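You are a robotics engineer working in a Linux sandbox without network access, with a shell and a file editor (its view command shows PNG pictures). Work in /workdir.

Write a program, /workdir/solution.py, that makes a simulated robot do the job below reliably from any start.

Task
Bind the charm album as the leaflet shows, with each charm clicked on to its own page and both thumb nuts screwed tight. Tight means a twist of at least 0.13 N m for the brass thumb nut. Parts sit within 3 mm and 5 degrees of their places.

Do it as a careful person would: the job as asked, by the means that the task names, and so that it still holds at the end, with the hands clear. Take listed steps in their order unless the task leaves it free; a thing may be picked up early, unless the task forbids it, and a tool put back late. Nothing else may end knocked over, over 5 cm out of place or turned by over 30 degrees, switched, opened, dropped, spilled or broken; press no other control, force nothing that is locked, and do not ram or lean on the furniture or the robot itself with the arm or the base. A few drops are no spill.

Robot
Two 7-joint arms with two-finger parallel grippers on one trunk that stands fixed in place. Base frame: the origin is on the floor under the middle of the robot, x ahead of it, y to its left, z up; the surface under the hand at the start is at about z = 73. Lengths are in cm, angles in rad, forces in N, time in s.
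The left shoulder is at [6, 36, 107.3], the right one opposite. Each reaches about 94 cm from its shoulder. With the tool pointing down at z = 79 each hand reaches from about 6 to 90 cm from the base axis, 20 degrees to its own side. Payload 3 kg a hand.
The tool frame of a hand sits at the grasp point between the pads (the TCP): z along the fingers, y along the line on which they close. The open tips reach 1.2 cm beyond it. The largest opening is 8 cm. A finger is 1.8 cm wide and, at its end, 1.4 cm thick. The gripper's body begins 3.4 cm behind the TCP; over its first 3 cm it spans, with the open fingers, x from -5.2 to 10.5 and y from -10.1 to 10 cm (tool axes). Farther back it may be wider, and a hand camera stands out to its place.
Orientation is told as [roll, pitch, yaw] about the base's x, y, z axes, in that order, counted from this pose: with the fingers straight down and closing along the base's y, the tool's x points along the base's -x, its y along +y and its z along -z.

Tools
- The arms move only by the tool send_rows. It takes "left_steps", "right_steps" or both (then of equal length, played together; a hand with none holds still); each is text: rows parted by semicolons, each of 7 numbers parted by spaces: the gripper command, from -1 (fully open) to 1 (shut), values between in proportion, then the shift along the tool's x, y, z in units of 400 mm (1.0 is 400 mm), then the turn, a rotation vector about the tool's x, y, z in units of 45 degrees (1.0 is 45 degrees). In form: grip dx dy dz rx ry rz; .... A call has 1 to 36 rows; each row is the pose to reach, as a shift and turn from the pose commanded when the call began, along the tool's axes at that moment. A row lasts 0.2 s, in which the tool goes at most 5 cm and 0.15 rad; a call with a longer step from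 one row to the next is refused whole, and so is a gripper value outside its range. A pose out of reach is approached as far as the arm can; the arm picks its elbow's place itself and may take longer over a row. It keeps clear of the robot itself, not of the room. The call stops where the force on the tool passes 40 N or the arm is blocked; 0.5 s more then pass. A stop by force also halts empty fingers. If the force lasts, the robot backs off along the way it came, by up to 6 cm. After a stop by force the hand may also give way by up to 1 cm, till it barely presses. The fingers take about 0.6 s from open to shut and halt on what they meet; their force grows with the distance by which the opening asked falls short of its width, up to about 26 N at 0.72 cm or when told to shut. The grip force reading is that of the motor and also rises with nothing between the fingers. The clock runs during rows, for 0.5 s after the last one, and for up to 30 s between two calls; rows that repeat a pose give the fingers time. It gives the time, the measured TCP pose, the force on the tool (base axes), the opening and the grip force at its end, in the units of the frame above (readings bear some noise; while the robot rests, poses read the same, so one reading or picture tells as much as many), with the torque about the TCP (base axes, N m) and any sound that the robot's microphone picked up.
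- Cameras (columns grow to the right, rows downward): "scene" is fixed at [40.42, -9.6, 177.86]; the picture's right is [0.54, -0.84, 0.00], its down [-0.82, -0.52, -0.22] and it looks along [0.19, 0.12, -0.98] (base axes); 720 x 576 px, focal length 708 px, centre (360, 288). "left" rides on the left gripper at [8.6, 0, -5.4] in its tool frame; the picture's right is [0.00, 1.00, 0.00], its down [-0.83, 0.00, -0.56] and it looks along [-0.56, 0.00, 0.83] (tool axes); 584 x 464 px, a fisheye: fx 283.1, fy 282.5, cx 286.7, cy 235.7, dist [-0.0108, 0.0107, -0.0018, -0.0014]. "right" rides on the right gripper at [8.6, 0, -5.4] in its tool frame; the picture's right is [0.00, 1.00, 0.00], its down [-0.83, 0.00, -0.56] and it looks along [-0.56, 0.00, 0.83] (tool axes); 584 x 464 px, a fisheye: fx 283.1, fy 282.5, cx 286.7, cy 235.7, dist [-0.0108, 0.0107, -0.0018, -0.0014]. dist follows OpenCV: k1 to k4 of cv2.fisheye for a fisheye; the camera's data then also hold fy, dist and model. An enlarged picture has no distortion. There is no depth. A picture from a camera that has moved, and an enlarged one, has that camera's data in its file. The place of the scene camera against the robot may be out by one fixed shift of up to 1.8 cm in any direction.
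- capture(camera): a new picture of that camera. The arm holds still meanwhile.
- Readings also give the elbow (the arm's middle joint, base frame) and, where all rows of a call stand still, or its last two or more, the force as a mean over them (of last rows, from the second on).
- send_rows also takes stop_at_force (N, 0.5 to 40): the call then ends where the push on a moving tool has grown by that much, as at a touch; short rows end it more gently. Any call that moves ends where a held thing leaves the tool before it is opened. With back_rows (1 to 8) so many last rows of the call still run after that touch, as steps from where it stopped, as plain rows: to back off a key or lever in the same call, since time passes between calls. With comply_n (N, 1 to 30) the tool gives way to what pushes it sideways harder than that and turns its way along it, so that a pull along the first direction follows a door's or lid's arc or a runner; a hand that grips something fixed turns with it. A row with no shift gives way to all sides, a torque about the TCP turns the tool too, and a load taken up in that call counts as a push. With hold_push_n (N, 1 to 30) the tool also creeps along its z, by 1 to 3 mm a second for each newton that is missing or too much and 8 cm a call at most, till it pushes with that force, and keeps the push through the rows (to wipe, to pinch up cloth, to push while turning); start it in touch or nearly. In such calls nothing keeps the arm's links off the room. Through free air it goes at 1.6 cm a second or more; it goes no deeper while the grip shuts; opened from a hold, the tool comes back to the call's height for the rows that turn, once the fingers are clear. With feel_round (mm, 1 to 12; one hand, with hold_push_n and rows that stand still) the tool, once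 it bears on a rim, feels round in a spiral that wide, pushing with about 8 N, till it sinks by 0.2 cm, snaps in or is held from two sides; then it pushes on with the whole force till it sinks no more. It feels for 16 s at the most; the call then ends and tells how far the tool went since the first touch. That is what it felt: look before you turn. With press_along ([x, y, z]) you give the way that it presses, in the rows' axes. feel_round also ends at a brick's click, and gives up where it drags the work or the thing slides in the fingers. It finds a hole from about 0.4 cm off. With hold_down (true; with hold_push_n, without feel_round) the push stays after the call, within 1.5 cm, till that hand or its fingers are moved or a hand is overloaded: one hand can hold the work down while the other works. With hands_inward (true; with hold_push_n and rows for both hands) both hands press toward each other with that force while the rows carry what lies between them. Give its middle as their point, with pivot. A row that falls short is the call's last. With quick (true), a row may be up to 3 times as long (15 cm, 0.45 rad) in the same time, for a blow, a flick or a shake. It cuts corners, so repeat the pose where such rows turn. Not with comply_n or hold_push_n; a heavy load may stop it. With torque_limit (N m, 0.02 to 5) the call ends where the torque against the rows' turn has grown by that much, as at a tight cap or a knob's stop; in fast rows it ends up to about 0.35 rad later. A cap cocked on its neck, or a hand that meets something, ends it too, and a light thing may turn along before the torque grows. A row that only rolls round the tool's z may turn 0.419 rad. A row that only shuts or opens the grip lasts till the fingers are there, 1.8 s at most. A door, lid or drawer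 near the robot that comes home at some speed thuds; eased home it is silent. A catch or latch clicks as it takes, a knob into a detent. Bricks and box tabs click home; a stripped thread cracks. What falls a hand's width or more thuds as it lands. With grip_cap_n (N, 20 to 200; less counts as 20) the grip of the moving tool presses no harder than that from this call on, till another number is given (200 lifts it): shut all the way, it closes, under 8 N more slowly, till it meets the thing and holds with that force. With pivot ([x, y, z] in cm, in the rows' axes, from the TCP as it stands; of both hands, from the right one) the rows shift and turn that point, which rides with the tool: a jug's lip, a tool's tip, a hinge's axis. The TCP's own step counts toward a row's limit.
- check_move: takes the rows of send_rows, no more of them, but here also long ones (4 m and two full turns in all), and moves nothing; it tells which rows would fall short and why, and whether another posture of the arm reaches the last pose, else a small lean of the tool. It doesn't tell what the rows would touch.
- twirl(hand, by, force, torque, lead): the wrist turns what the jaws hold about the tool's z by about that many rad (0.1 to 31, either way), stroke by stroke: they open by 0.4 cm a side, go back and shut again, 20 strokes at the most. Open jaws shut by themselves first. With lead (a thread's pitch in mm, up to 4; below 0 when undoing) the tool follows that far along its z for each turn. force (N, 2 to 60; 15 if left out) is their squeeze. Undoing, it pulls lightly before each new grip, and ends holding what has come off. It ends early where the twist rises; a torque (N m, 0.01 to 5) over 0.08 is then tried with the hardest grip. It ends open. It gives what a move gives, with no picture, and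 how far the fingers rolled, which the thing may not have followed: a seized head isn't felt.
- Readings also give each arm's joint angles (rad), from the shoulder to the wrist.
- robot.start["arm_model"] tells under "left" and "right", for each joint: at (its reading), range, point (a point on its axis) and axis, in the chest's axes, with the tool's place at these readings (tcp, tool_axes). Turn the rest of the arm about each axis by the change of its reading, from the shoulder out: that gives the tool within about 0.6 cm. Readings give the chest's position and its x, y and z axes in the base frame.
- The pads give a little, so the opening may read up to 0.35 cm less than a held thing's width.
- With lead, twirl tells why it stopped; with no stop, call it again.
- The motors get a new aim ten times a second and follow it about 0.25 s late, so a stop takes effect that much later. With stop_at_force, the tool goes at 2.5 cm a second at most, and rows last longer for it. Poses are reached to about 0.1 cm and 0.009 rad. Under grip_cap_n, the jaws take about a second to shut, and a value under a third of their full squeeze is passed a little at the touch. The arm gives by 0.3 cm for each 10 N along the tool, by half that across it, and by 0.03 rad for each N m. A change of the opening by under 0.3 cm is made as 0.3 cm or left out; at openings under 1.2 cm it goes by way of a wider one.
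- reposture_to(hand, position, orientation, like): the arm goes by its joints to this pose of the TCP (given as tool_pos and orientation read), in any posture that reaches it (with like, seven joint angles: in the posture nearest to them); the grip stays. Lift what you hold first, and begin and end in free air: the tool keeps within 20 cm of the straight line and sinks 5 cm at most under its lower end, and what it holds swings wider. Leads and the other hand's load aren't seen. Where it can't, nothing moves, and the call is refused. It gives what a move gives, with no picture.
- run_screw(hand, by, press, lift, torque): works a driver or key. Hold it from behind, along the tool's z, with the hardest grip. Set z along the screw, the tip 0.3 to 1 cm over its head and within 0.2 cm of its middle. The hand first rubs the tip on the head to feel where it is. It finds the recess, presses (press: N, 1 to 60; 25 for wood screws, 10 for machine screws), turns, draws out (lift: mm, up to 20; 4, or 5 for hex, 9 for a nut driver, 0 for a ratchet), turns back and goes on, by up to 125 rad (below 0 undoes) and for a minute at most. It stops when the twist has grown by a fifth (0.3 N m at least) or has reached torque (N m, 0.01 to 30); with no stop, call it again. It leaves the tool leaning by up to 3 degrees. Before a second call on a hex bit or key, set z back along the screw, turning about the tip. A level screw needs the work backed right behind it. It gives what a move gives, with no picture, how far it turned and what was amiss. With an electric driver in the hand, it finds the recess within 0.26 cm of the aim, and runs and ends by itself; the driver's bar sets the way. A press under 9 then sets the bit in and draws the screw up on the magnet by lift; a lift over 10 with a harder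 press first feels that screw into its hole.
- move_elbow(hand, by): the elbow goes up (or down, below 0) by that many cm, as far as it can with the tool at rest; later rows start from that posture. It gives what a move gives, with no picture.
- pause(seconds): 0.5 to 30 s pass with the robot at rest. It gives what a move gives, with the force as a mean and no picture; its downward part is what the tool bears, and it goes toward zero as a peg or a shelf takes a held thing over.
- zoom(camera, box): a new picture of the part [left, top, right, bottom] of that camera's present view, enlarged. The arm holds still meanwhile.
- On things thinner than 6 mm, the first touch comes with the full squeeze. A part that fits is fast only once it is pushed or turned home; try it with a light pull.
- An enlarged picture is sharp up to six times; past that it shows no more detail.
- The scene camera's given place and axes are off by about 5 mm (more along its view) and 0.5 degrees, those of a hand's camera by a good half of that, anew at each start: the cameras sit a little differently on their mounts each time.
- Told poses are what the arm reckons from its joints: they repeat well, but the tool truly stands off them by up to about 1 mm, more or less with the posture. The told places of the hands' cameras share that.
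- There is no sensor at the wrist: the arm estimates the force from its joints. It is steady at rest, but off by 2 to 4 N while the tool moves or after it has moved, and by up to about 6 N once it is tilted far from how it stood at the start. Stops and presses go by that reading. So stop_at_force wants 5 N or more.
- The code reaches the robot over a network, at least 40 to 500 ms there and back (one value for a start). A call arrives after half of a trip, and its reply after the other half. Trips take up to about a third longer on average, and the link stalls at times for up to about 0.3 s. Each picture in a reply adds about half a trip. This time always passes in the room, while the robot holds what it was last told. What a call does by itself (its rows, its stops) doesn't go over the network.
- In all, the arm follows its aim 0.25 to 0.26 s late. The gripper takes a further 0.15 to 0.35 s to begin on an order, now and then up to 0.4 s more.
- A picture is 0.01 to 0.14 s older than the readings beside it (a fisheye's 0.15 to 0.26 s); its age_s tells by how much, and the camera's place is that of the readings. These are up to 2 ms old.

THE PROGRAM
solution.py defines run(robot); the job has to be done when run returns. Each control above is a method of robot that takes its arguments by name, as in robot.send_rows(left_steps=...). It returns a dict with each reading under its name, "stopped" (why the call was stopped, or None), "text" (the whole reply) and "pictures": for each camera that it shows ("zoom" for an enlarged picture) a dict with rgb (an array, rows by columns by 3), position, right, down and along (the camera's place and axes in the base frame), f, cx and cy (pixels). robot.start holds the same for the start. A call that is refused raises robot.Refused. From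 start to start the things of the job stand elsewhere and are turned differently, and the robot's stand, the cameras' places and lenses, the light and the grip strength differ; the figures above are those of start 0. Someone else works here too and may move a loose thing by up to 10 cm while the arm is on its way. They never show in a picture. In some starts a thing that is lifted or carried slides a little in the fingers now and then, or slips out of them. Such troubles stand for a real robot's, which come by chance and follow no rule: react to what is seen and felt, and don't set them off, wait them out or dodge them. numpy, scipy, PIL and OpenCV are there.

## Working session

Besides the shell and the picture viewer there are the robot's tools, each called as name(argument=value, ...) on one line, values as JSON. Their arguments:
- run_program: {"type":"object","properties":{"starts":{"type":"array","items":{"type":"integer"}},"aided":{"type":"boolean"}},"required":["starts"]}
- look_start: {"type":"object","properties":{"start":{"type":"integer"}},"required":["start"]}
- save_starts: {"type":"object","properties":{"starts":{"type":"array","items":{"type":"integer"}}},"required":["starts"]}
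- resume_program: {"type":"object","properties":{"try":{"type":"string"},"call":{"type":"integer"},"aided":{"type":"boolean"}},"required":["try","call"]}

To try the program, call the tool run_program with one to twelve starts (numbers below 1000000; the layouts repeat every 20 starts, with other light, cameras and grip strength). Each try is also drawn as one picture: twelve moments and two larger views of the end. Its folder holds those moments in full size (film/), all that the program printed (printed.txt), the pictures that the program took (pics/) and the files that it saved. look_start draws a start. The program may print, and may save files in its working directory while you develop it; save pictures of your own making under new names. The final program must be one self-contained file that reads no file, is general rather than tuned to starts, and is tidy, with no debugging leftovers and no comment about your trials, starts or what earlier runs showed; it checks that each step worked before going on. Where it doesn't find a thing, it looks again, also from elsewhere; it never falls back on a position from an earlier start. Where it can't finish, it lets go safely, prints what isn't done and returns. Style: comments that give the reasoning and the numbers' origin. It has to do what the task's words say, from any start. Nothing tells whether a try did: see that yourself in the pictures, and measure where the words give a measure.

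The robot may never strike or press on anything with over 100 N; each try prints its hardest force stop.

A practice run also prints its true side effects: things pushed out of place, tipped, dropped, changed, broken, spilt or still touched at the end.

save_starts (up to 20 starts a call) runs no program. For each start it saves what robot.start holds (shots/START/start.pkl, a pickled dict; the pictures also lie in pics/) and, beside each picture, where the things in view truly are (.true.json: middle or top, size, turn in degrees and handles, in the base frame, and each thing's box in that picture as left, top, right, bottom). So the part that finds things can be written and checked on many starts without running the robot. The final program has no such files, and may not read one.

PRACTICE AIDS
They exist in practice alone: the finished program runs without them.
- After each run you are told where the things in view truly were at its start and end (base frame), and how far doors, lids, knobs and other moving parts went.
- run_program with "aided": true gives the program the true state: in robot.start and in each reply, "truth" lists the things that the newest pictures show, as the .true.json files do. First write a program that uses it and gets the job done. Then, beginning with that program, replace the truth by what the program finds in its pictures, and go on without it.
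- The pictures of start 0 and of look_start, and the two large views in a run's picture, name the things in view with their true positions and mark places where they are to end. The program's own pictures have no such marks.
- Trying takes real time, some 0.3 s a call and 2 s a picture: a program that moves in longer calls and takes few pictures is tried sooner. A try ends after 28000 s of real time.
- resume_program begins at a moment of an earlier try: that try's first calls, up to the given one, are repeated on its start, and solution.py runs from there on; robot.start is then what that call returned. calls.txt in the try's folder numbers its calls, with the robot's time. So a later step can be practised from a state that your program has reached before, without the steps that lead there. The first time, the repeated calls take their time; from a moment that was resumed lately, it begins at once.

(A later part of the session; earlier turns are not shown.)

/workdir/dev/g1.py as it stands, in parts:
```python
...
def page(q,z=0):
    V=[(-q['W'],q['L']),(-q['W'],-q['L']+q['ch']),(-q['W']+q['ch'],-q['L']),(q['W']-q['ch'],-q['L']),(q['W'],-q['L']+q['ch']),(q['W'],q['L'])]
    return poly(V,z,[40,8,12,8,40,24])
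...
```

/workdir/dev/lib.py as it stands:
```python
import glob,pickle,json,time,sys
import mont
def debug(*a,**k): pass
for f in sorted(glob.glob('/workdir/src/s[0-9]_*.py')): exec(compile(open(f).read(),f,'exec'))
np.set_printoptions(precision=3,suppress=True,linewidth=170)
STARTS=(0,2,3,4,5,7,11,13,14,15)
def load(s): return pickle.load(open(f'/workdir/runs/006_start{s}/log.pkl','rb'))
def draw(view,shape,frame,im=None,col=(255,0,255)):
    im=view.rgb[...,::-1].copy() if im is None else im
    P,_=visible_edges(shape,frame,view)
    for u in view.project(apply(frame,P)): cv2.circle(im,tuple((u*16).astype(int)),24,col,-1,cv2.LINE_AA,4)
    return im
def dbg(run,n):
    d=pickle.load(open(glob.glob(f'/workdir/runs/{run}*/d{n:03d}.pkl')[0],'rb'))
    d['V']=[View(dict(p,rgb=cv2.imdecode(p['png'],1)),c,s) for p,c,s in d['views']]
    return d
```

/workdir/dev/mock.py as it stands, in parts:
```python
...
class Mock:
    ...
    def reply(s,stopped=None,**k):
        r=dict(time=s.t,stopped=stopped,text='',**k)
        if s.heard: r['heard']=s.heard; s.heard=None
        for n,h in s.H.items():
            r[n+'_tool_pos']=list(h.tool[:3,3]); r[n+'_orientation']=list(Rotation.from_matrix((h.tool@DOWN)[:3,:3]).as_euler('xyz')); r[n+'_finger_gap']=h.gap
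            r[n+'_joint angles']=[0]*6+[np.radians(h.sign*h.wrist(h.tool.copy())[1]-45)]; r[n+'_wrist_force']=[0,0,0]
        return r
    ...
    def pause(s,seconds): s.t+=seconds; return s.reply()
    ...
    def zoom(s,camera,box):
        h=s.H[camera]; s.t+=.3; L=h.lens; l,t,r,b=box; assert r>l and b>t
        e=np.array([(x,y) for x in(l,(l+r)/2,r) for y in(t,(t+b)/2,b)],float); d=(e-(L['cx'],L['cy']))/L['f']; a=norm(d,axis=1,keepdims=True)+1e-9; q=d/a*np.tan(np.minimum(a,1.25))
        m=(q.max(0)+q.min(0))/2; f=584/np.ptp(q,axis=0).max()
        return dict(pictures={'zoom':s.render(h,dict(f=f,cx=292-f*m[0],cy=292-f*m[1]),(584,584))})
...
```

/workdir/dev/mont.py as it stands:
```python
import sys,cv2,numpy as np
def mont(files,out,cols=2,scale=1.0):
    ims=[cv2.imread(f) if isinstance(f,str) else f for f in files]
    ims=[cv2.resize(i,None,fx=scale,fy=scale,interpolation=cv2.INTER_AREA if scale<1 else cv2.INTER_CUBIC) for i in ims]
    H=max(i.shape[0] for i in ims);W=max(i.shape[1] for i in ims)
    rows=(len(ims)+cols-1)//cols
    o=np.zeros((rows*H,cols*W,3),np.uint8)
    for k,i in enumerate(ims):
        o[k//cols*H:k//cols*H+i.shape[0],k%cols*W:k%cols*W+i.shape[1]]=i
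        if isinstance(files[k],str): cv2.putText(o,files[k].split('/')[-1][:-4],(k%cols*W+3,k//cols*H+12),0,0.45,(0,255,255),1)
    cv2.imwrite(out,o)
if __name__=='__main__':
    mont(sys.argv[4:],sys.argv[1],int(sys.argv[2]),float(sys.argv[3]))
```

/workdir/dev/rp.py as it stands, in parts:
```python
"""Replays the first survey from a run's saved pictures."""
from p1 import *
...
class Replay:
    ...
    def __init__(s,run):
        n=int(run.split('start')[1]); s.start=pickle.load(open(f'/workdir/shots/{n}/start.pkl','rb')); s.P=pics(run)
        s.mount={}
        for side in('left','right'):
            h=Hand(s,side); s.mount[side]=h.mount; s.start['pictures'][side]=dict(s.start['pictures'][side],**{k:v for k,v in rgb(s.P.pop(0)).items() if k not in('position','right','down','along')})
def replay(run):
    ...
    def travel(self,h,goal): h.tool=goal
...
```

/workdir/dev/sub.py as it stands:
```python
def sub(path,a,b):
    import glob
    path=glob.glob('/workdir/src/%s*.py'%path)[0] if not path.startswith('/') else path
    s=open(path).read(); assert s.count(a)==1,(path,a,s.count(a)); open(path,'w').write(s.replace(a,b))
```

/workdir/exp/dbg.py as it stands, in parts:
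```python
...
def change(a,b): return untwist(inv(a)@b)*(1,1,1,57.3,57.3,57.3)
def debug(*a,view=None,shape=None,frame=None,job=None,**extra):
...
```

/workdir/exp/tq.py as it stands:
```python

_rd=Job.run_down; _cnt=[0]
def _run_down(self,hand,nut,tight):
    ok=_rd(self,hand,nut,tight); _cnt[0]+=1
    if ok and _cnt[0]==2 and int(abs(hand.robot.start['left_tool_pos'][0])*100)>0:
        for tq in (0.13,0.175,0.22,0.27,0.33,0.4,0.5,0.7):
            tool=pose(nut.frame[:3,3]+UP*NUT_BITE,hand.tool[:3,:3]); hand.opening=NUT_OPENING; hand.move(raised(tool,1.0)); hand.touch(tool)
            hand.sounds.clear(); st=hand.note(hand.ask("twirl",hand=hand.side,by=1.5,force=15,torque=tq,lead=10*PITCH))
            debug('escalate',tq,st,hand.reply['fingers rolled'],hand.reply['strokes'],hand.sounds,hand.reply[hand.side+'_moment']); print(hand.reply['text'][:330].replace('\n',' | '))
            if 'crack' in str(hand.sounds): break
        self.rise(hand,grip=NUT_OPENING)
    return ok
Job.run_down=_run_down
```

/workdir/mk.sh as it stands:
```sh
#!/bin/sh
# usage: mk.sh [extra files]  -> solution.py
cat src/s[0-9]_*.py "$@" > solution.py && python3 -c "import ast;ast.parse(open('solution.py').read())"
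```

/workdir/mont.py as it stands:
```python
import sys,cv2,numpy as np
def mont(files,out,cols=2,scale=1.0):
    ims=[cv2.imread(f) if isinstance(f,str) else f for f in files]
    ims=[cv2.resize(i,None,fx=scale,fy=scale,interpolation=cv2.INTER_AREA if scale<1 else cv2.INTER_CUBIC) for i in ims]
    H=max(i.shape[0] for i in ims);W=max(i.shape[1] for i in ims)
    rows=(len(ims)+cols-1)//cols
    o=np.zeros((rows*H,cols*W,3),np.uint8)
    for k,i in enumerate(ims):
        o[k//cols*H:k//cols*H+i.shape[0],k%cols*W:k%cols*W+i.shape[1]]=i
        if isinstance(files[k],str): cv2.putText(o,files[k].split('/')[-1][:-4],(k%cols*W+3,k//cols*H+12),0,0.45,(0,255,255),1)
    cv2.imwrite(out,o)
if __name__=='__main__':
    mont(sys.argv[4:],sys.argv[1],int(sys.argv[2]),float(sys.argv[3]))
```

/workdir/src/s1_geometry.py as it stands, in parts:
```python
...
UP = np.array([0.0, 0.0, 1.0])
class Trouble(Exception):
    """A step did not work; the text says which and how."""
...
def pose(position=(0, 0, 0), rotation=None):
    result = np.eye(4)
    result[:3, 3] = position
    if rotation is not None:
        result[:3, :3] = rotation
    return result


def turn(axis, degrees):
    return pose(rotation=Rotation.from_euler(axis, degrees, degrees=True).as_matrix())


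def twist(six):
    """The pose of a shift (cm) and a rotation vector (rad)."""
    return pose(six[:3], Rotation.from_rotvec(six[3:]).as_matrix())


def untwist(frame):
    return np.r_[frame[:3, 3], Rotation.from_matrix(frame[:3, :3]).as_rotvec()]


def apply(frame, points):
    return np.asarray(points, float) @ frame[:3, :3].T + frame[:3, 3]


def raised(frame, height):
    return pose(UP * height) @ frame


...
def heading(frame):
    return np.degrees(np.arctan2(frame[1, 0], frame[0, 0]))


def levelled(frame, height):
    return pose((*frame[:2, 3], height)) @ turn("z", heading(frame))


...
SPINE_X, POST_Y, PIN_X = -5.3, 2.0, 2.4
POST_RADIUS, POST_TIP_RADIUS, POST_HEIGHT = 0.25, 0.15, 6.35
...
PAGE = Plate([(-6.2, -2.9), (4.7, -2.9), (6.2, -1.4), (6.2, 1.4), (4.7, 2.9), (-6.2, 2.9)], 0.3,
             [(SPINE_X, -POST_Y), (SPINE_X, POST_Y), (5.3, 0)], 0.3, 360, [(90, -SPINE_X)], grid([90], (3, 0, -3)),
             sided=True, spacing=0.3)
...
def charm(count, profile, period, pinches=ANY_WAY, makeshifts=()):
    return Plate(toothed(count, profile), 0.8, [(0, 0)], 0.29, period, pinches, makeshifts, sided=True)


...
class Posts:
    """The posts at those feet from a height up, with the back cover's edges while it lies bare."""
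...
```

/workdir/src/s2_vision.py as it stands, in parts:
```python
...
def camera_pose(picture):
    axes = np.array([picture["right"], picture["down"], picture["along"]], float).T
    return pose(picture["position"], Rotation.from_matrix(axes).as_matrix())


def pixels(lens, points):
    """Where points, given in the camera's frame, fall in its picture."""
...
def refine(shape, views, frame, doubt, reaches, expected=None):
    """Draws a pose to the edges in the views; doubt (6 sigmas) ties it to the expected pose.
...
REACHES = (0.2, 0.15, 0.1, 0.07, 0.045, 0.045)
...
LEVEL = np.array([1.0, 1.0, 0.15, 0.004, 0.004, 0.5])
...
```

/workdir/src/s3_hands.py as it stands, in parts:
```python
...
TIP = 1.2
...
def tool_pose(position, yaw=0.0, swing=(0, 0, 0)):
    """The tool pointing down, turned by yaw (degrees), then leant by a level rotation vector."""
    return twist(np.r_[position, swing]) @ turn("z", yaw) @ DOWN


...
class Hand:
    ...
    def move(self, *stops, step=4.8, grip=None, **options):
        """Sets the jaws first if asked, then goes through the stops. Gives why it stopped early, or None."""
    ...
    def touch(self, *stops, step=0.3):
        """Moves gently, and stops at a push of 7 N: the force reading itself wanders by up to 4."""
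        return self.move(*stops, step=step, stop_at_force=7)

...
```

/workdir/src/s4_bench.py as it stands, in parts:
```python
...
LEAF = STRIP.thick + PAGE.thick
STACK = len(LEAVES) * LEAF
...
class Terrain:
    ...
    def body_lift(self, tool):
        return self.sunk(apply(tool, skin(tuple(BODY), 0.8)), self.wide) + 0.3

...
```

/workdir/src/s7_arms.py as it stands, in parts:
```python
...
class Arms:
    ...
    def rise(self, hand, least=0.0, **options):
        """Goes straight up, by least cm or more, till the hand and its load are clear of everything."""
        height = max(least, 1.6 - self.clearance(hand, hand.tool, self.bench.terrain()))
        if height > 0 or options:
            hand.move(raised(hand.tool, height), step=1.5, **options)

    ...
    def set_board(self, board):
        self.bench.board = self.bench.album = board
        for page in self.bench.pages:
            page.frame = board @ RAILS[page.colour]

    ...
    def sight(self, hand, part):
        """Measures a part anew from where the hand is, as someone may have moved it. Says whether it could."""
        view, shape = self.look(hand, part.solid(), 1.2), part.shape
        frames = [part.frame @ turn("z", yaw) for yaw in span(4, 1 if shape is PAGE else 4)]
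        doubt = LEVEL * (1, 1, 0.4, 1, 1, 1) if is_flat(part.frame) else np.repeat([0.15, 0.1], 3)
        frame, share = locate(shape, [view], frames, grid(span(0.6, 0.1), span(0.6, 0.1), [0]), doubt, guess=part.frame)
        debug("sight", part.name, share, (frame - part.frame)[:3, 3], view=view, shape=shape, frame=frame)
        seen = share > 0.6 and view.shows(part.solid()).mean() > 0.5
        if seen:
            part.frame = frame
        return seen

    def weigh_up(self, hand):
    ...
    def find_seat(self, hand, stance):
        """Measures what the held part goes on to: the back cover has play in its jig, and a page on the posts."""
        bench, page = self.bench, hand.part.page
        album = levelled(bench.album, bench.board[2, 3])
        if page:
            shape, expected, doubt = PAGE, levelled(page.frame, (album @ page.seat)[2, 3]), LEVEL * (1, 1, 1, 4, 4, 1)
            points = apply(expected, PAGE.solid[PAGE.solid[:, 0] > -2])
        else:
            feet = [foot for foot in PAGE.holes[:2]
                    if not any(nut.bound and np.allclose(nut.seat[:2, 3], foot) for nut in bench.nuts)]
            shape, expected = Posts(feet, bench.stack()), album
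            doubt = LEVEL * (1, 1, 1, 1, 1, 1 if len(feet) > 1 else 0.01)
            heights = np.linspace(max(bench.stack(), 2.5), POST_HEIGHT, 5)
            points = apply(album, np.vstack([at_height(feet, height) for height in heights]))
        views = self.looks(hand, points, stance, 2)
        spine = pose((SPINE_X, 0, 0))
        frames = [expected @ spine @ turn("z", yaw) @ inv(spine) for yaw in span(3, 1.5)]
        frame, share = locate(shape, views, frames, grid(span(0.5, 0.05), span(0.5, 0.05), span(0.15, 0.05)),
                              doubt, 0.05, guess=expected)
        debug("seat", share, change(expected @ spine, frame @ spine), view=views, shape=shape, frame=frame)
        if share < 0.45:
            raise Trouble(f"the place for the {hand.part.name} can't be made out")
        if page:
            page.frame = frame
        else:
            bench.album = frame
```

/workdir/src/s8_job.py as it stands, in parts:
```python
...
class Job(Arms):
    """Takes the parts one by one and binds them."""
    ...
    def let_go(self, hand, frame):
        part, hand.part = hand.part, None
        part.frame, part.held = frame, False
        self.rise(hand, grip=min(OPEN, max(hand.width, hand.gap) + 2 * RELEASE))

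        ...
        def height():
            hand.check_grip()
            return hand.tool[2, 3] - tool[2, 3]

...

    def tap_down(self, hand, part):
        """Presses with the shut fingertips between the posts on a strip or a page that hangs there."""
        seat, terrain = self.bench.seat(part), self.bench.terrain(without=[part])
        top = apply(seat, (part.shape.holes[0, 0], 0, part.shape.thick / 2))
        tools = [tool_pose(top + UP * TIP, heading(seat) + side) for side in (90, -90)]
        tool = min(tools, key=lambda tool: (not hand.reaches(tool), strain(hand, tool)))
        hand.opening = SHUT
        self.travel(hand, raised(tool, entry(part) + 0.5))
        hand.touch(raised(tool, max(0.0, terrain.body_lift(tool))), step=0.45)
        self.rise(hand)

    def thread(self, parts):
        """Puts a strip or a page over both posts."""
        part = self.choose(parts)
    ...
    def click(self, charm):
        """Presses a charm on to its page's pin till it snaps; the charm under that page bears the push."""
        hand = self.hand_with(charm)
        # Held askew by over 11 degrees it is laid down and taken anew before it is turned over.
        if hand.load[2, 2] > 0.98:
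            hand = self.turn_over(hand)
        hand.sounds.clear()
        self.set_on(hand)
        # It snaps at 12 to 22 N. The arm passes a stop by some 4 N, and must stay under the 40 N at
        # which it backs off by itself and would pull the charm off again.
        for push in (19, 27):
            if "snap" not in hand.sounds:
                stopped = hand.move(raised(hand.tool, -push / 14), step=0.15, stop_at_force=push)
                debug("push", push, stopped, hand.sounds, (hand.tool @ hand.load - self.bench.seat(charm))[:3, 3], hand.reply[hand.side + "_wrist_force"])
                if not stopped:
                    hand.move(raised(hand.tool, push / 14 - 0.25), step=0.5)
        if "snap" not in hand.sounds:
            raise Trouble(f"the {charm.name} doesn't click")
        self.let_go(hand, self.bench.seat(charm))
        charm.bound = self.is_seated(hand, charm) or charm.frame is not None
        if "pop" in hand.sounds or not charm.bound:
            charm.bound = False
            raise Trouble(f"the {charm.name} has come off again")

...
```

View /workdir/v/a.png

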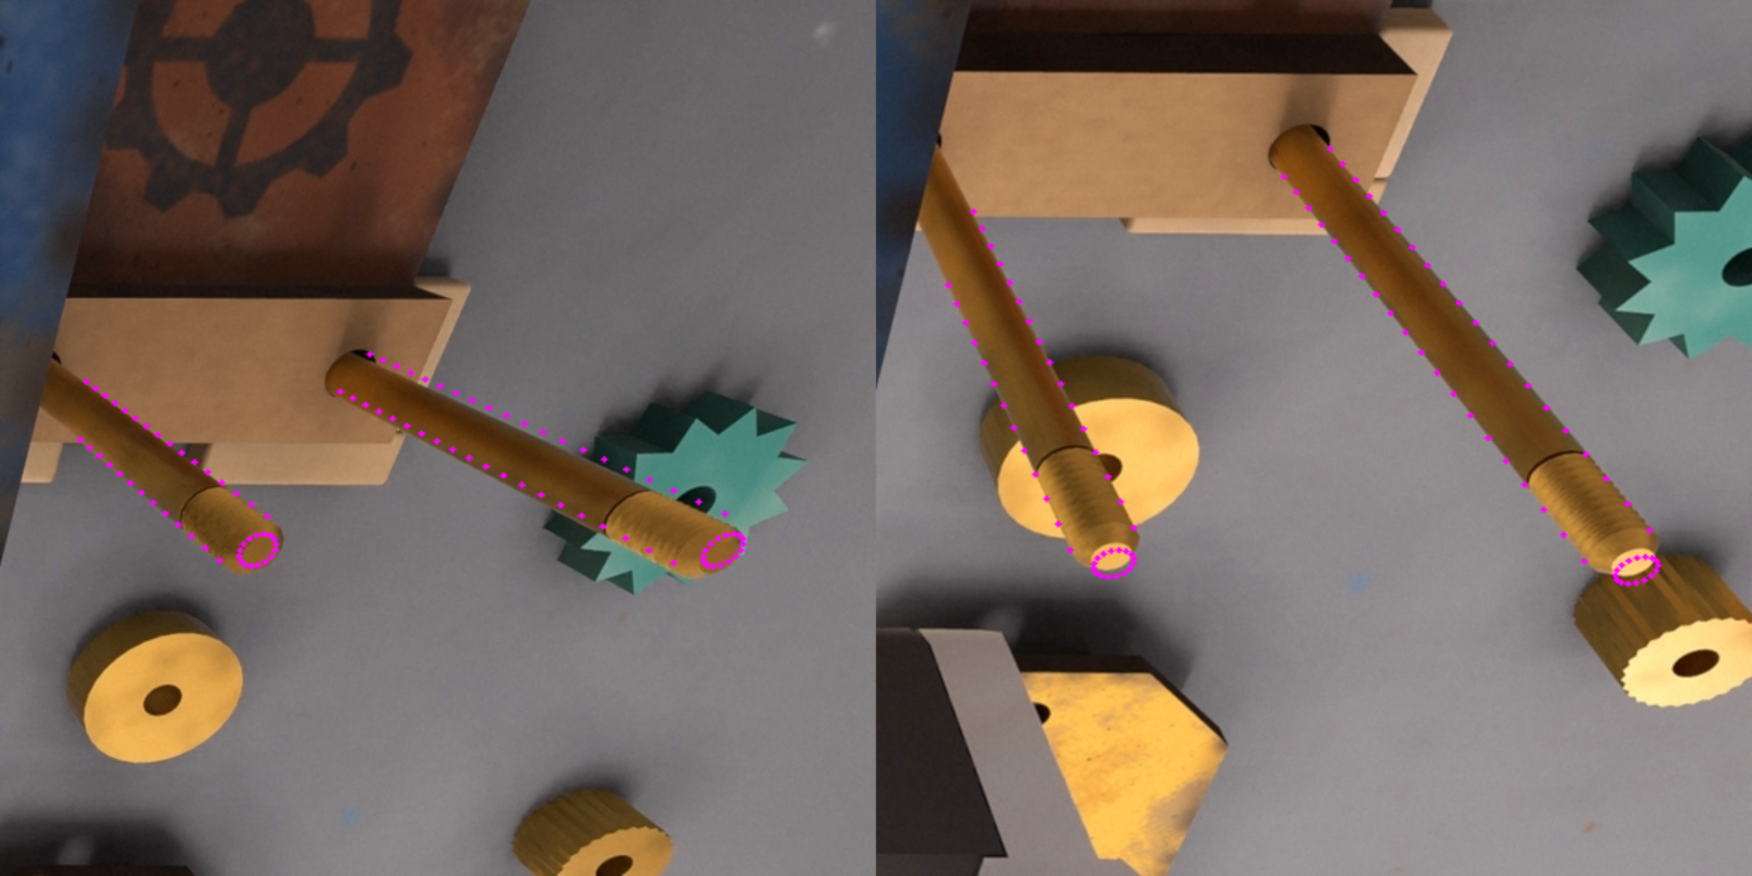

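```bash
cd /workdir && cat > exp/e20.py <<'E'

def run(robot):
    J=Job(robot); J.set_board(pose((61.1,-18,74.7))@turn('z',-90)); h=J.hands[1]; J.hands[0].move(J.hands[0].home)
    P=apply(J.bench.album,(SPINE_X,0,3))
    for k,off in enumerate([(-3,0,9),(-3,6,9),(-3,0,9),(3,0,9),(3,-6,9),(-3,-6,12),(0,0,8),(0,6,8)]):
        g=tool_pose(P+off,0 if k<5 else 60); J.travel(h,g); t0=h.tool.copy(); T=h.reply['time']; out=[]
        pl=pixels(h.lens,apply(inv(h.tool@h.mount),P)); box=[int(v) for v in (*np.clip(pl-60,0,340),*(np.clip(pl-60,0,340)+120))]
        R=[robot.zoom(camera='right',box=box) for _ in range(2)]; robot.pause(seconds=1.0); R.append(robot.zoom(camera='right',box=box))
        G=[cv2.cvtColor(r['pictures']['zoom']['rgb'],cv2.COLOR_RGB2GRAY).astype(np.float32) for r in R]; z=R[0]['pictures']['zoom']; sc=z['f']/apply(inv(camera_pose(z)),P)[2]
        W=cv2.createHanningWindow(G[0].shape[::-1],cv2.CV_32F)
        print(k,'shift mm',[np.round(np.array(cv2.phaseCorrelate(x.copy(),G[2].copy(),W)[0])/sc*10,2) for x in G[:2]],'dt',[round(r['time']-T,2) for r in R],z['age_s'])
        print('   err at reply',change(g,t0),[ (r['pictures']['zoom']['position']-(t0@h.mount)[:3,3]).round(2) for r in R],list(R[0].keys()) if k==0 else '')
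E
./mk.sh exp/dbg.py exp/e20.py
```

```text
(no output)
```

run_program(starts=[313])

```text
start 313: the program crashed; ended at 7 s after 6 calls; force stops 0; side effects: none; picture: runs/022_start313/film.png
truly, at the start (base frame, cm): spine strip middle [75.2, 14.4, 74.2], turned -20.0 degrees; blue tag page middle [69.0, -38.0, 75.5], turned -90.0 degrees; spine strip middle [46.5, -13.0, 74.5], turned 111.0 degrees; yellow tag page middle [59.5, 2.0, 75.5], turned -90.0 degrees; spine strip middle [52.9, 21.0, 74.5], turned 103.0 degrees; green tag page middle [50.0, -38.0, 75.5], turned -90.0 degrees; spine strip middle [70.7, -14.2, 74.5], turned 101.0 degrees; pink tag page middle [69.0, 2.0, 75.5], turned -90.0 degrees; spine strip middle [43.1, -18.6, 74.4], turned 55.0 degrees; black album cover middle [59.5, -38.0, 75.5], turned -90.0 degrees; gold ring charm middle [59.5, -7.5, 74.5], turned -60.0 degrees; purple flower charm middle [67.8, -47.6, 74.5], turned -108.0 degrees; white hexagon charm middle [42.4, 14.4, 74.1], turned -88.0 degrees; teal sun charm middle [53.0, -10.8, 74.5], turned 88.0 degrees; red cog charm middle [51.3, -22.1, 74.5], turned 54.0 degrees; brass thumb nut middle [41.3, -5.6, 73.5], turned -90.0 degrees
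truly, at the end (base frame, cm): spine strip middle [75.2, 14.4, 74.2], turned -20.0 degrees; blue tag page middle [69.0, -38.0, 75.5], turned -90.0 degrees; spine strip middle [46.5, -13.0, 74.5], turned 111.0 degrees; yellow tag page middle [59.5, 2.0, 75.5], turned -90.0 degrees; spine strip middle [52.9, 21.0, 74.5], turned 103.0 degrees; green tag page middle [50.0, -38.0, 75.5], turned -90.0 degrees; spine strip middle [70.7, -14.2, 74.5], turned 101.0 degrees; pink tag page middle [69.0, 2.0, 75.5], turned -90.0 degrees; spine strip middle [43.1, -18.6, 74.4], turned 55.0 degrees; black album cover middle [59.5, -38.0, 75.5], turned -90.0 degrees; gold ring charm middle [59.5, -7.5, 74.5], turned -60.0 degrees; purple flower charm middle [67.8, -47.6, 74.5], turned -108.0 degrees; white hexagon charm middle [42.4, 14.4, 74.1], turned -88.0 degrees; teal sun charm middle [53.0, -10.8, 74.5], turned 88.0 degrees; red cog charm middle [51.3, -22.1, 74.5], turned 54.0 degrees; brass thumb nut middle [41.3, -5.6, 73.5], turned -90.0 degrees
Traceback (most recent call last):
  File "solution.py", line 2140, in run
    print(k,'shift mm',[np.round(np.array(cv2.phaseCorrelate(x.copy(),G[2].copy(),W)[0])/sc*10,2) for x in G[:2]],'dt',[round(r['time']-T,2) for r in R],z['age_s'])
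                                                                                                                              ~^^^^^^^^
KeyError: 'time'
```

```bash
cd /workdir && sed -i "s/,'dt',\[round(r\['time'\]-T,2) for r in R\]//" exp/e20.py && ./mk.sh exp/dbg.py exp/e20.py
```

```text
(no output)
```

run_program(starts=[313])

```text
start 313: the program ran to its end; ended at 32 s after 41 calls; force stops 0; side effects: none; picture: runs/023_start313/film.png
truly, at the start (base frame, cm): spine strip middle [75.2, 14.4, 74.2], turned -20.0 degrees; blue tag page middle [69.0, -38.0, 75.5], turned -90.0 degrees; spine strip middle [46.5, -13.0, 74.5], turned 111.0 degrees; yellow tag page middle [59.5, 2.0, 75.5], turned -90.0 degrees; spine strip middle [52.9, 21.0, 74.5], turned 103.0 degrees; green tag page middle [50.0, -38.0, 75.5], turned -90.0 degrees; spine strip middle [70.7, -14.2, 74.5], turned 101.0 degrees; pink tag page middle [69.0, 2.0, 75.5], turned -90.0 degrees; spine strip middle [43.1, -18.6, 74.4], turned 55.0 degrees; black album cover middle [59.5, -38.0, 75.5], turned -90.0 degrees; gold ring charm middle [59.5, -7.5, 74.5], turned -60.0 degrees; purple flower charm middle [67.8, -47.6, 74.5], turned -108.0 degrees; white hexagon charm middle [42.4, 14.4, 74.1], turned -88.0 degrees; teal sun charm middle [53.0, -10.8, 74.5], turned 88.0 degrees; red cog charm middle [51.3, -22.1, 74.5], turned 54.0 degrees; brass thumb nut middle [41.3, -5.6, 73.5], turned -90.0 degrees
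truly, at the end (base frame, cm): spine strip middle [75.2, 14.4, 74.2], turned -20.0 degrees; blue tag page middle [69.0, -38.0, 75.5], turned -90.0 degrees; spine strip middle [46.5, -13.0, 74.5], turned 111.0 degrees; yellow tag page middle [59.5, 2.0, 75.5], turned -90.0 degrees; spine strip middle [52.9, 21.0, 74.5], turned 103.0 degrees; green tag page middle [50.0, -38.0, 75.5], turned -90.0 degrees; spine strip middle [70.7, -14.2, 74.5], turned 101.0 degrees; pink tag page middle [69.0, 2.0, 75.5], turned -90.0 degrees; spine strip middle [43.1, -18.6, 74.4], turned 55.0 degrees; black album cover middle [59.5, -38.0, 75.5], turned -90.0 degrees; gold ring charm middle [59.5, -7.5, 74.5], turned -60.0 degrees; purple flower charm middle [67.8, -47.6, 74.5], turned -108.0 degrees; white hexagon charm middle [42.4, 14.4, 74.1], turned -88.0 degrees; teal sun charm middle [53.0, -10.8, 74.5], turned 88.0 degrees; red cog charm middle [51.3, -22.1, 74.5], turned 54.0 degrees; brass thumb nut middle [41.3, -5.6, 73.5], turned -90.0 degrees
0 shift mm [array([ 0.09, -0.04]), array([ 0.02, -0.02])] 0.218
   err at reply [0.01 0.01 0.05 0.   0.   0.11] [array([-0.01, -0.03,  0.03]), array([-0.01, -0.03,  0.03]), array([-0.01, -0.03,  0.03])] ['stopped', 'text', '4.64 times; it has an f, cx and cy of its own', 'pictures']
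1 shift mm [array([-0.07,  0.09]), array([-0.03,  0.05])] 0.205
   err at reply [-0.03 -0.01 -0.02  0.    0.    0.11] [array([-0.03, -0.03,  0.03]), array([-0.03, -0.03,  0.03]), array([-0.03, -0.03,  0.03])] 
2 shift mm [array([-0.03,  0.05]), array([-0.02, -0.  ])] 0.219
   err at reply [ 0.01 -0.01 -0.03  0.    0.    0.11] [array([ 0.02, -0.04,  0.03]), array([ 0.02, -0.04,  0.03]), array([ 0.02, -0.04,  0.03])] 
3 shift mm [array([-0.02, -0.03]), array([-0.02, -0.03])] 0.2
   err at reply [0.   0.05 0.07 0.   0.   0.  ] [array([ 0.  , -0.03,  0.04]), array([ 0.  , -0.03,  0.04]), array([ 0.  , -0.03,  0.04])] 
4 shift mm [array([ 0.27, -0.52]), array([0.21, 0.09])] 0.2
   err at reply [-0.04  0.   -0.09 -0.12 -0.11 -0.52] [array([ 0.02, -0.02,  0.04]), array([ 0.02, -0.02,  0.04]), array([ 0.02, -0.01,  0.04])] 
5 shift mm [array([0.04, 0.08]), array([-0.02,  0.06])] 0.218
   err at reply [0.03 0.01 0.01 0.11 0.   0.3 ] [array([0.01, 0.08, 0.02]), array([0.01, 0.07, 0.01]), array([0.01, 0.08, 0.01])] 
6 shift mm [array([ 0.01, -0.04]), array([-0.01, -0.01])] 0.208
   err at reply [-0.04 -0.03  0.08 -0.11  0.29 -0.1 ] [array([-0.  ,  0.06,  0.03]), array([-0.  ,  0.06,  0.03]), array([-0.  ,  0.06,  0.04])] 
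7 shift mm [array([0.14, 0.07]), array([0.11, 0.03])] 0.209
   err at reply [ 0.04  0.06 -0.07 -0.   -0.29 -0.1 ] [array([0.01, 0.05, 0.  ]), array([-0.  ,  0.05,  0.01]), array([0.01, 0.05, 0.01])]
```

```bash
cd /workdir/dev && cat > s9.py <<'E'
from lib import *
import os
spine=pose((SPINE_X,0,0))
for run in ('021_start313','016_start100','016_start104','016_start102','016_start113'):
    txt=open(f'/workdir/runs/{run}/printed.txt').read().split('\n'); z0=[float(re.findall(r'[-\d.]+',l)[3]) for l in txt if ' board ' in l][0]; print(run,z0)
    stack=0; what=None
    for i,l in enumerate(txt):
        w=l.split()
        if 'grasp' in w[:2]: what=w[2:5]
        if 'leaf' in w[:2]: lv=int(w[2])
        if len(w)>2 and w[2]=='seat' and what[1] in('strip','page','nut'):
            d=dbg(run,int(w[1][1:])); V=d['V']; f=d['frame']; h=lv*LEAF+(.8 if what[1]=='page' else 0) if what[1]!='nut' else STACK
            sh=Posts(PAGE.holes[:2],h); e=levelled(f,z0)
            pk=next((x for x in txt[i:i+4] if 'peck' in x),'')
            one=[refine(sh,[v],f,LEVEL*(1,1,.02,1,1,1),REACHES,e) for v in V]
            tip=lambda f:apply(f@spine,(0,0,POST_HEIGHT))
            print('%-22s'%' '.join(what),'%.2f'%d['args'][1],tip(f)[:2].round(2),'dz %5.2f'%(f[2,3]-z0),'| avg-joint',(np.mean([tip(o[0]) for o in one],0)-tip(f))[:2].round(2),'diff',(tip(one[0][0])-tip(one[-1][0]))[:2].round(2),[round(o[1],2) for o in one],pk[10:60])
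E
python3 s9.py
```

```text
021_start313 74.75
spine strip right      0.93 [ 61.06 -12.73] dz  0.01 | avg-joint [0.   0.01] diff [-0.   -0.01] [0.89, 0.96] peck [0. 0.] [-0.01 -0.09] 1.85 6.35 1.84 [-1.9 -1
blue page right        0.71 [ 60.96 -12.62] dz -0.11 | avg-joint [ 0.13 -0.11] diff [-0.08  0.13] [0.91, 1.0] peck [0. 0.] [0.02 0.04] 5.66 5.55 1.84 [-0.9 -1.4
spine strip left       0.97 [ 61.06 -12.64] dz -0.00 | avg-joint [-0.01 -0.01] diff [ 0.02 -0.02] [0.92, 0.99] peck [0. 0.] [0.01 0.03] 0.87 5.25 0.9 [ 0.4 -1.5 
yellow page left       0.91 [ 61.06 -12.62] dz -0.01 | avg-joint [-0.02 -0.  ] diff [ 0.04 -0.02] [0.88, 0.99] peck [0. 0.] [0.01 0.01] 0.71 4.45 0.68 [ 0.2 -1.1
spine strip left       0.97 [ 61.06 -12.61] dz -0.02 | avg-joint [-0.01  0.  ] diff [0.02 0.  ] [0.89, 1.0] peck [0. 0.] [ 0.   -0.04] 0.07 4.15 0.05 [ 0.2 -3
green page right       0.95 [ 61.06 -12.71] dz -0.06 | avg-joint [ 0.03 -0.03] diff [-0.02  0.04] [0.85, 1.0] peck [0. 0.] [0.05 0.01] 0.62 3.35 0.62 [-1.7  0. 
spine strip left       0.96 [ 61.06 -12.58] dz -0.04 | avg-joint [-0.    0.02] diff [-0.01 -0.02] [0.93, 0.95] peck [0. 0.] [-0.02 -0.03] 0.16 3.05 0.15 [ 2.6 -2
pink page left         0.97 [ 61.08 -12.58] dz -0.00 | avg-joint [-0. -0.] diff [ 0.01 -0.01] [0.93, 1.0] peck [0. 0.] [-0.04  0.02] 0.66 2.25 0.56 [-0.1 -2
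spine strip right      0.92 [ 61.14 -12.68] dz  0.03 | avg-joint [-0.01 -0.  ] diff [0.02 0.02] [0.96, 0.96] peck [0. 0.] [-0.03  0.01] 0.2 1.95 0.16 [-1.6 -0.
black page right       0.84 [ 61.11 -12.66] dz -0.03 | avg-joint [-0.04 -0.  ] diff [ 0.01 -0.03] [0.97, 0.96] peck [0. 0.] [-0.02  0.01] 0.71 1.15 0.65 [-1.4 -0
016_start100 74.74
spine strip right      0.93 [66.02  2.27] dz -0.03 | avg-joint [ 0.01 -0.  ] diff [-0.03 -0.01] [0.92, 0.88] peck [0. 0.] [-0.   -0.01] 1.98 6.35 2.02 [-0.7 -1
blue page right        0.88 [66.08  2.23] dz  0.02 | avg-joint [-0.03  0.  ] diff [0.02 0.04] [0.98, 0.97] peck [0. 0.] [ 0.   -0.01] 1.79 5.55 1.78 [-1.6  1
spine strip left       0.96 [66.07  2.27] dz  0.00 | avg-joint [-0. -0.] diff [ 0.01 -0.  ] [0.93, 0.99] peck [0. 0.] [ 0.05 -0.01] 4.35 5.25 0.94 [0.5 1.4
yellow page left       0.94 [66.02  2.26] dz  0.01 | avg-joint [0. 0.] diff [-0.    0.01] [0.88, 0.96] peck [0. 0.] [0.03 0.07] 0.67 4.45 0.74 [-0.4 -0.2
spine strip left       0.92 [66.07  2.32] dz -0.01 | avg-joint [-0.  0.] diff [0.01 0.01] [0.9, 0.97] peck [0. 0.] [ 0.01 -0.02] 0.01 4.15 0.05 [-0.1  1
green page left        0.96 [66.07  2.33] dz  0.01 | avg-joint [-0. -0.] diff [0.01 0.01] [0.91, 0.99] peck [0. 0.] [-0.    0.04] 0.71 3.35 0.66 [-0.4  0
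spine strip right      0.96 [66.03  2.26] dz -0.02 | avg-joint [-0.   -0.01] diff [-0.    0.02] [0.91, 0.95] peck [0. 0.] [0.05 0.04] 2.1 3.05 0.05 [-1.7  0.2 
pink page left         0.97 [66.05  2.31] dz  0.02 | avg-joint [ 0. -0.] diff [-0.   -0.01] [0.95, 0.99] peck [0. 0.] [ 0.01 -0.07] 0.49 2.25 0.52 [-2.1  0
spine strip left       0.90 [66.05  2.28] dz  0.05 | avg-joint [ 0.01 -0.  ] diff [-0.04 -0.  ] [0.93, 0.99] peck [0. 0.] [-0.02 -0.01] 0.1 1.95 0.05 [-0.5  0.
black page right       0.87 [66.09  2.21] dz -0.01 | avg-joint [-0.03 -0.01] diff [-0.06 -0.04] [1.0, 0.98] peck [0. 0.] [0.02 0.05] 0.53 1.15 0.57 [ 1.2 -2.2
thumb nut right        0.97 [66.05  2.28] dz -0.02 | avg-joint [ 0.   -0.01] diff [0.01 0.01] [0.95, 1.0] peck [0. 0.] [-0.06 -0.04] 0.06 0.37 -0.4 [-1.5 -1
thumb nut right        0.96 [65.96  2.25] dz -0.02 | avg-joint [-0.01 -0.  ] diff [ 0.02 -0.  ] [0.96, 0.95] peck [0. 0.] [-0.01  0.02] 0.08 0.37 -0.4 [ 0.8 -0
016_start104 74.69
spine strip right      0.89 [65.99 -7.67] dz  0.04 | avg-joint [0.01 0.  ] diff [-0.02 -0.  ] [0.85, 0.85] peck [0. 0.] [-0.   -0.01] 2.05 6.35 2.03 [0.9 1.2
blue page right        0.88 [66.07 -7.71] dz  0.08 | avg-joint [-0.09  0.06] diff [-0.03 -0.04] [0.86, 0.99] peck [0. 0.] [0.03 0.04] 4.55 5.55 1.89 [-1.6  0.8
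spine strip right      0.91 [66.01 -7.72] dz  0.06 | avg-joint [0.01 0.  ] diff [-0.01  0.  ] [0.87, 0.82] peck [0. 0.] [-0.01 -0.03] 0.94 5.25 0.96 [-0.3 -0
yellow page left       0.92 [65.99 -7.7 ] dz -0.02 | avg-joint [-0.01  0.  ] diff [0.02 0.  ] [0.84, 0.95] peck [0. 0.] [-0.02  0.01] 0.71 4.45 0.66 [ 0.4 -0
spine strip left       0.96 [66.   -7.65] dz  0.01 | avg-joint [-0.01 -0.  ] diff [ 0.03 -0.01] [0.9, 0.98] peck [0. 0.] [-0.02  0.01] 0.0 4.15 0.05 [ 0.2 -0.
green page right       1.00 [65.99 -7.7 ] dz  0.06 | avg-joint [0.06 0.04] diff [ 0.02 -0.02] [0.99, 1.0] peck [0. 0.] [0.06 0.03] 0.54 3.35 0.59 [-0.5  1.1
spine strip right      0.85 [66.03 -7.69] dz  0.03 | avg-joint [-0.    0.01] diff [-0.    0.03] [0.85, 0.87] peck [0. 0.] [-0.  0.] 0.0 3.05 0.05 [ 0.  -1.4  1
pink page left         0.95 [65.98 -7.63] dz -0.01 | avg-joint [-0. -0.] diff [ 0. -0.] [0.92, 0.99] peck [0. 0.] [0.01 0.02] 0.63 2.25 0.65 [ 1.3 -0.1
spine strip left       0.89 [66.04 -7.62] dz -0.05 | avg-joint [-0.02  0.  ] diff [0.05 0.01] [0.9, 0.99] peck [0. 0.] [-0.03 -0.03] 0.02 1.95 0.05 [ 0.  -0
black page right       0.95 [65.97 -7.72] dz  0.11 | avg-joint [0.1  0.07] diff [ 0.02 -0.05] [0.97, 0.99] peck [0. 0.] [0.02 0.  ] 0.54 1.15 0.49 [ 0.1 -0.4
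thumb nut left         0.97 [66.02 -7.6 ] dz  0.02 | avg-joint [-0.   -0.01] diff [ 0.01 -0.02] [0.95, 1.0] peck [0. 0.] [-0.01 -0.  ] 0.05 0.37 -0.4 [0.4 0.8
thumb nut right        0.89 [65.95 -7.65] dz  0.06 | avg-joint [0.02 0.  ] diff [-0.03  0.02] [0.88, 0.89] peck [0. 0.] [ 0.06 -0.  ] 0.04 0.37 -0.4 [-1.1  0
016_start102 74.76
spine strip right      0.92 [ 71.01 -12.66] dz  0.03 | avg-joint [-0.01  0.  ] diff [-0.01  0.  ] [0.91, 0.93] peck [0. 0.] [ 0.   -0.03] 2.23 6.35 2.21 [ 0.6  1
blue page right        0.97 [ 71.01 -12.68] dz  0.01 | avg-joint [0.01 0.01] diff [-0.   -0.01] [0.93, 0.99] peck [0. 0.] [0.05 0.04] 4.63 5.55 1.78 [-0.3  0.5
spine strip right      0.95 [ 71.03 -12.69] dz  0.04 | avg-joint [-0.  0.] diff [0.03 0.01] [0.9, 0.94] peck [0. 0.] [0.02 0.06] 0.86 5.25 0.92 [-0.1  1. 
yellow page right      0.89 [ 71.11 -12.62] dz -0.04 | avg-joint [-0.06 -0.04] diff [-0.04  0.  ] [0.95, 1.0] peck [0. 0.] [0.01 0.01] 4.42 4.45 0.69 [-1.6  1.4
spine strip right      0.96 [ 71.03 -12.62] dz  0.01 | avg-joint [0.   0.01] diff [-0.01  0.02] [0.95, 0.96] peck [0. 0.] [0.05 0.06] 3.23 4.15 0.05 [-0.4 -0.2
green page right       0.88 [ 71.15 -12.56] dz -0.04 | avg-joint [-0.05 -0.03] diff [-0.05 -0.01] [0.96, 1.0] peck [0. 0.] [-0.09  0.02] 0.65 3.35 0.61 [-0.7  0
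spine strip right      0.95 [ 71.07 -12.6 ] dz  0.02 | avg-joint [ 0. -0.] diff [ 0. -0.] [0.84, 0.96] peck [0. 0.] [ 0.03 -0.05] 2.12 3.05 0.05 [0.4 0.6
pink page right        0.94 [ 71.14 -12.6 ] dz -0.05 | avg-joint [-0.04 -0.02] diff [0.01 0.03] [0.94, 0.99] peck [0. 0.] [ 0.01 -0.07] 1.37 2.25 0.1 [-0.5  0.
spine strip right      0.96 [ 71.06 -12.67] dz  0.02 | avg-joint [-0. -0.] diff [-0.01  0.01] [0.98, 0.95] peck [0. 0.] [-0.02 -0.04] 0.1 1.95 0.05 [-0.9  1.
black page right       1.00 [ 71.09 -12.68] dz  0.03 | avg-joint [0.03 0.02] diff [-0.   -0.02] [0.97, 0.99] peck [0. 0.] [-0.    0.04] 0.55 1.15 0.5 [-0.4  1.
thumb nut right        0.99 [ 71.06 -12.67] dz  0.04 | avg-joint [0.   0.01] diff [0.02 0.  ] [0.96, 1.0] peck [0. 0.] [-0.04  0.05] 0.05 0.37 -0.4 [-1.6 -0
thumb nut right        0.22 [ 71.48 -12.31] dz  0.13 | avg-joint [0.   0.01] diff [-0.11  0.  ] [0.04, 0.48] 
thumb nut right        0.15 [ 71.56 -12.92] dz  0.13 | avg-joint [0.05 0.04] diff [-0.04 -0.09] [0.1, 0.26] 
016_start113 74.69
spine strip right      0.73 [ 61.05 -12.69] dz  0.07 | avg-joint [0.   0.04] diff [ 0.02 -0.05] [0.9, 0.88] peck [0. 0.] [0.01 0.04] 1.91 6.35 1.93 [-1.3  0. 
blue page right        0.87 [ 60.99 -12.7 ] dz  0.17 | avg-joint [0.13 0.12] diff [ 0.03 -0.08] [0.88, 0.89] peck [0. 0.] [-0.   -0.01] 1.88 5.55 1.91 [-1.2  0
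spine strip left       0.95 [ 60.95 -12.62] dz -0.01 | avg-joint [-0.01  0.  ] diff [ 0.03 -0.  ] [0.93, 0.99] peck [0. 0.] [ 0.02 -0.05] 0.92 5.25 0.94 [ 0.2 -0
yellow page left       0.90 [ 60.98 -12.67] dz  0.03 | avg-joint [-0.02 -0.  ] diff [ 0.05 -0.02] [0.96, 0.98] peck [0. 0.] [ 0.08 -0.03] 3.44 4.45 0.73 [ 0.2 -0
spine strip left       0.97 [ 60.95 -12.59] dz  0.03 | avg-joint [ 0.   -0.01] diff [-0.01 -0.02] [0.95, 0.98] peck [0. 0.] [-0.01  0.  ] 0.01 4.15 0.05 [-0.2  0
green page right       0.94 [ 60.94 -12.7 ] dz  0.14 | avg-joint [0.1  0.09] diff [ 0.   -0.08] [0.99, 0.89] peck [0. 0.] [-0.02  0.09] 2.3 3.35 0.56 [ 1.  -0.
```

```bash
cd /workdir/dev && python3 - <<'E'
from sub import sub
sub('s7','''        if page:
            page.frame = frame
        else:
            bench.album = frame''','''        # Two views may disagree by a millimetre, which slanting ones turn into a wrong height and place.
        # So the fit is moved half way to where each view alone puts it at the known height.
        alone = [refine(shape, [view], frame, doubt * (1, 1, 0.02, 1, 1, 1), REACHES, expected) for view in views]
        frame = frame @ twist(np.mean([untwist(inv(frame) @ one) * (fits > 0.6) for one, fits in alone], 0) / 2)
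        if page:
            page.frame = levelled(frame, (frame @ hand.part.seat)[2, 3] - hand.part.seat[2, 3])
        else:
            bench.album = frame''')
sub('s8','''                part.frame = frame
                return True
''','''                # One picture tells height and tilt less well than the stack's own measures do.
                part.frame = levelled(frame, seat[2, 3])
                return True
''')
sub('s8','''        """Presses with the shut fingertips between the posts on a strip or a page that hangs there."""
        seat, terrain = self.bench.seat(part), self.bench.terrain(without=[part])
        top = apply(seat, (part.shape.holes[0, 0], 0, part.shape.thick / 2))
        tools = [tool_pose(top + UP * TIP, heading(seat) + side) for side in (90, -90)]
''','''        """Presses with the shut fingertips on a charm, or between the posts on a strip or a page that hangs there."""
        seat, terrain = self.bench.seat(part), self.bench.terrain(without=[part])
        top = apply(seat, (part.shape.holes[0, 0], 0, part.shape.thick / 2))
        tools = [tool_pose(top + UP * TIP, heading(seat) + side) for side in ((0, 180) if part.page else (90, -90))]
''')
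sub('s8','''        hand.touch(raised(tool, max(0.0, terrain.body_lift(tool))), step=0.45)
        self.rise(hand)
''','''        hand.touch(raised(tool, max(0.0, terrain.body_lift(tool))), step=0.45)
        if part.page:
            self.push_home(hand)
        self.rise(hand)
''')
sub('s8','''        # It snaps at 12 to 22 N. The arm passes a stop by some 4 N, and must stay under the 40 N at
        # which it backs off by itself and would pull the charm off again.
        for push in (19, 27):
            if "snap" not in hand.sounds:
                stopped = hand.move(raised(hand.tool, -push / 14), step=0.15, stop_at_force=push)
                debug("push", push, stopped, hand.sounds, (hand.tool @ hand.load - self.bench.seat(charm))[:3, 3], hand.reply[hand.side + "_wrist_force"])
                if not stopped:
                    hand.move(raised(hand.tool, push / 14 - 0.25), step=0.5)
        if "snap" not in hand.sounds:
            raise Trouble(f"the {charm.name} doesn't click")
        self.let_go(hand, self.bench.seat(charm))
''','''        self.push_home(hand)
        self.let_go(hand, self.bench.seat(charm))
        if "snap" not in hand.sounds:
            # It may have slid up the pads till the fingers themselves bore the push.
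            self.tap_down(hand, charm)
        if "snap" not in hand.sounds:
            raise Trouble(f"the {charm.name} doesn't click")
''')
sub('s8','''    def tap_down(self, hand, part):
''','''    @staticmethod
    def push_home(hand):
        """Pushes down till a charm snaps, which takes 12 to 22 N.

        The arm passes a stop by some 4 N, and must stay under the 40 N at which it backs off by itself
        and would pull the charm off again.
        """
        for push in (19, 27):
            if "snap" not in hand.sounds:
                stopped = hand.move(raised(hand.tool, -push / 14), step=0.15, stop_at_force=push)
                debug("push", push, str(stopped)[:18], hand.sounds, hand.tool[:3, 3], hand.reply[hand.side + "_wrist_force"])
                if not stopped:
                    hand.move(raised(hand.tool, push / 14 - 0.25), step=0.5)

    def tap_down(self, hand, part):
''')
E
sed -i 's/^_rd=Job.run_down/_ph=Job.push_home; _np=[0]\ndef _push(hand):\n    _np[0]+=1\n    if _np[0] not in(1,4): _ph(hand)\nJob.push_home=staticmethod(_push)\n_rd=Job.run_down/' ../exp/tq.py; cd ..; ./mk.sh exp/dbg.py exp/tq.py
```

```text
(no output)
```

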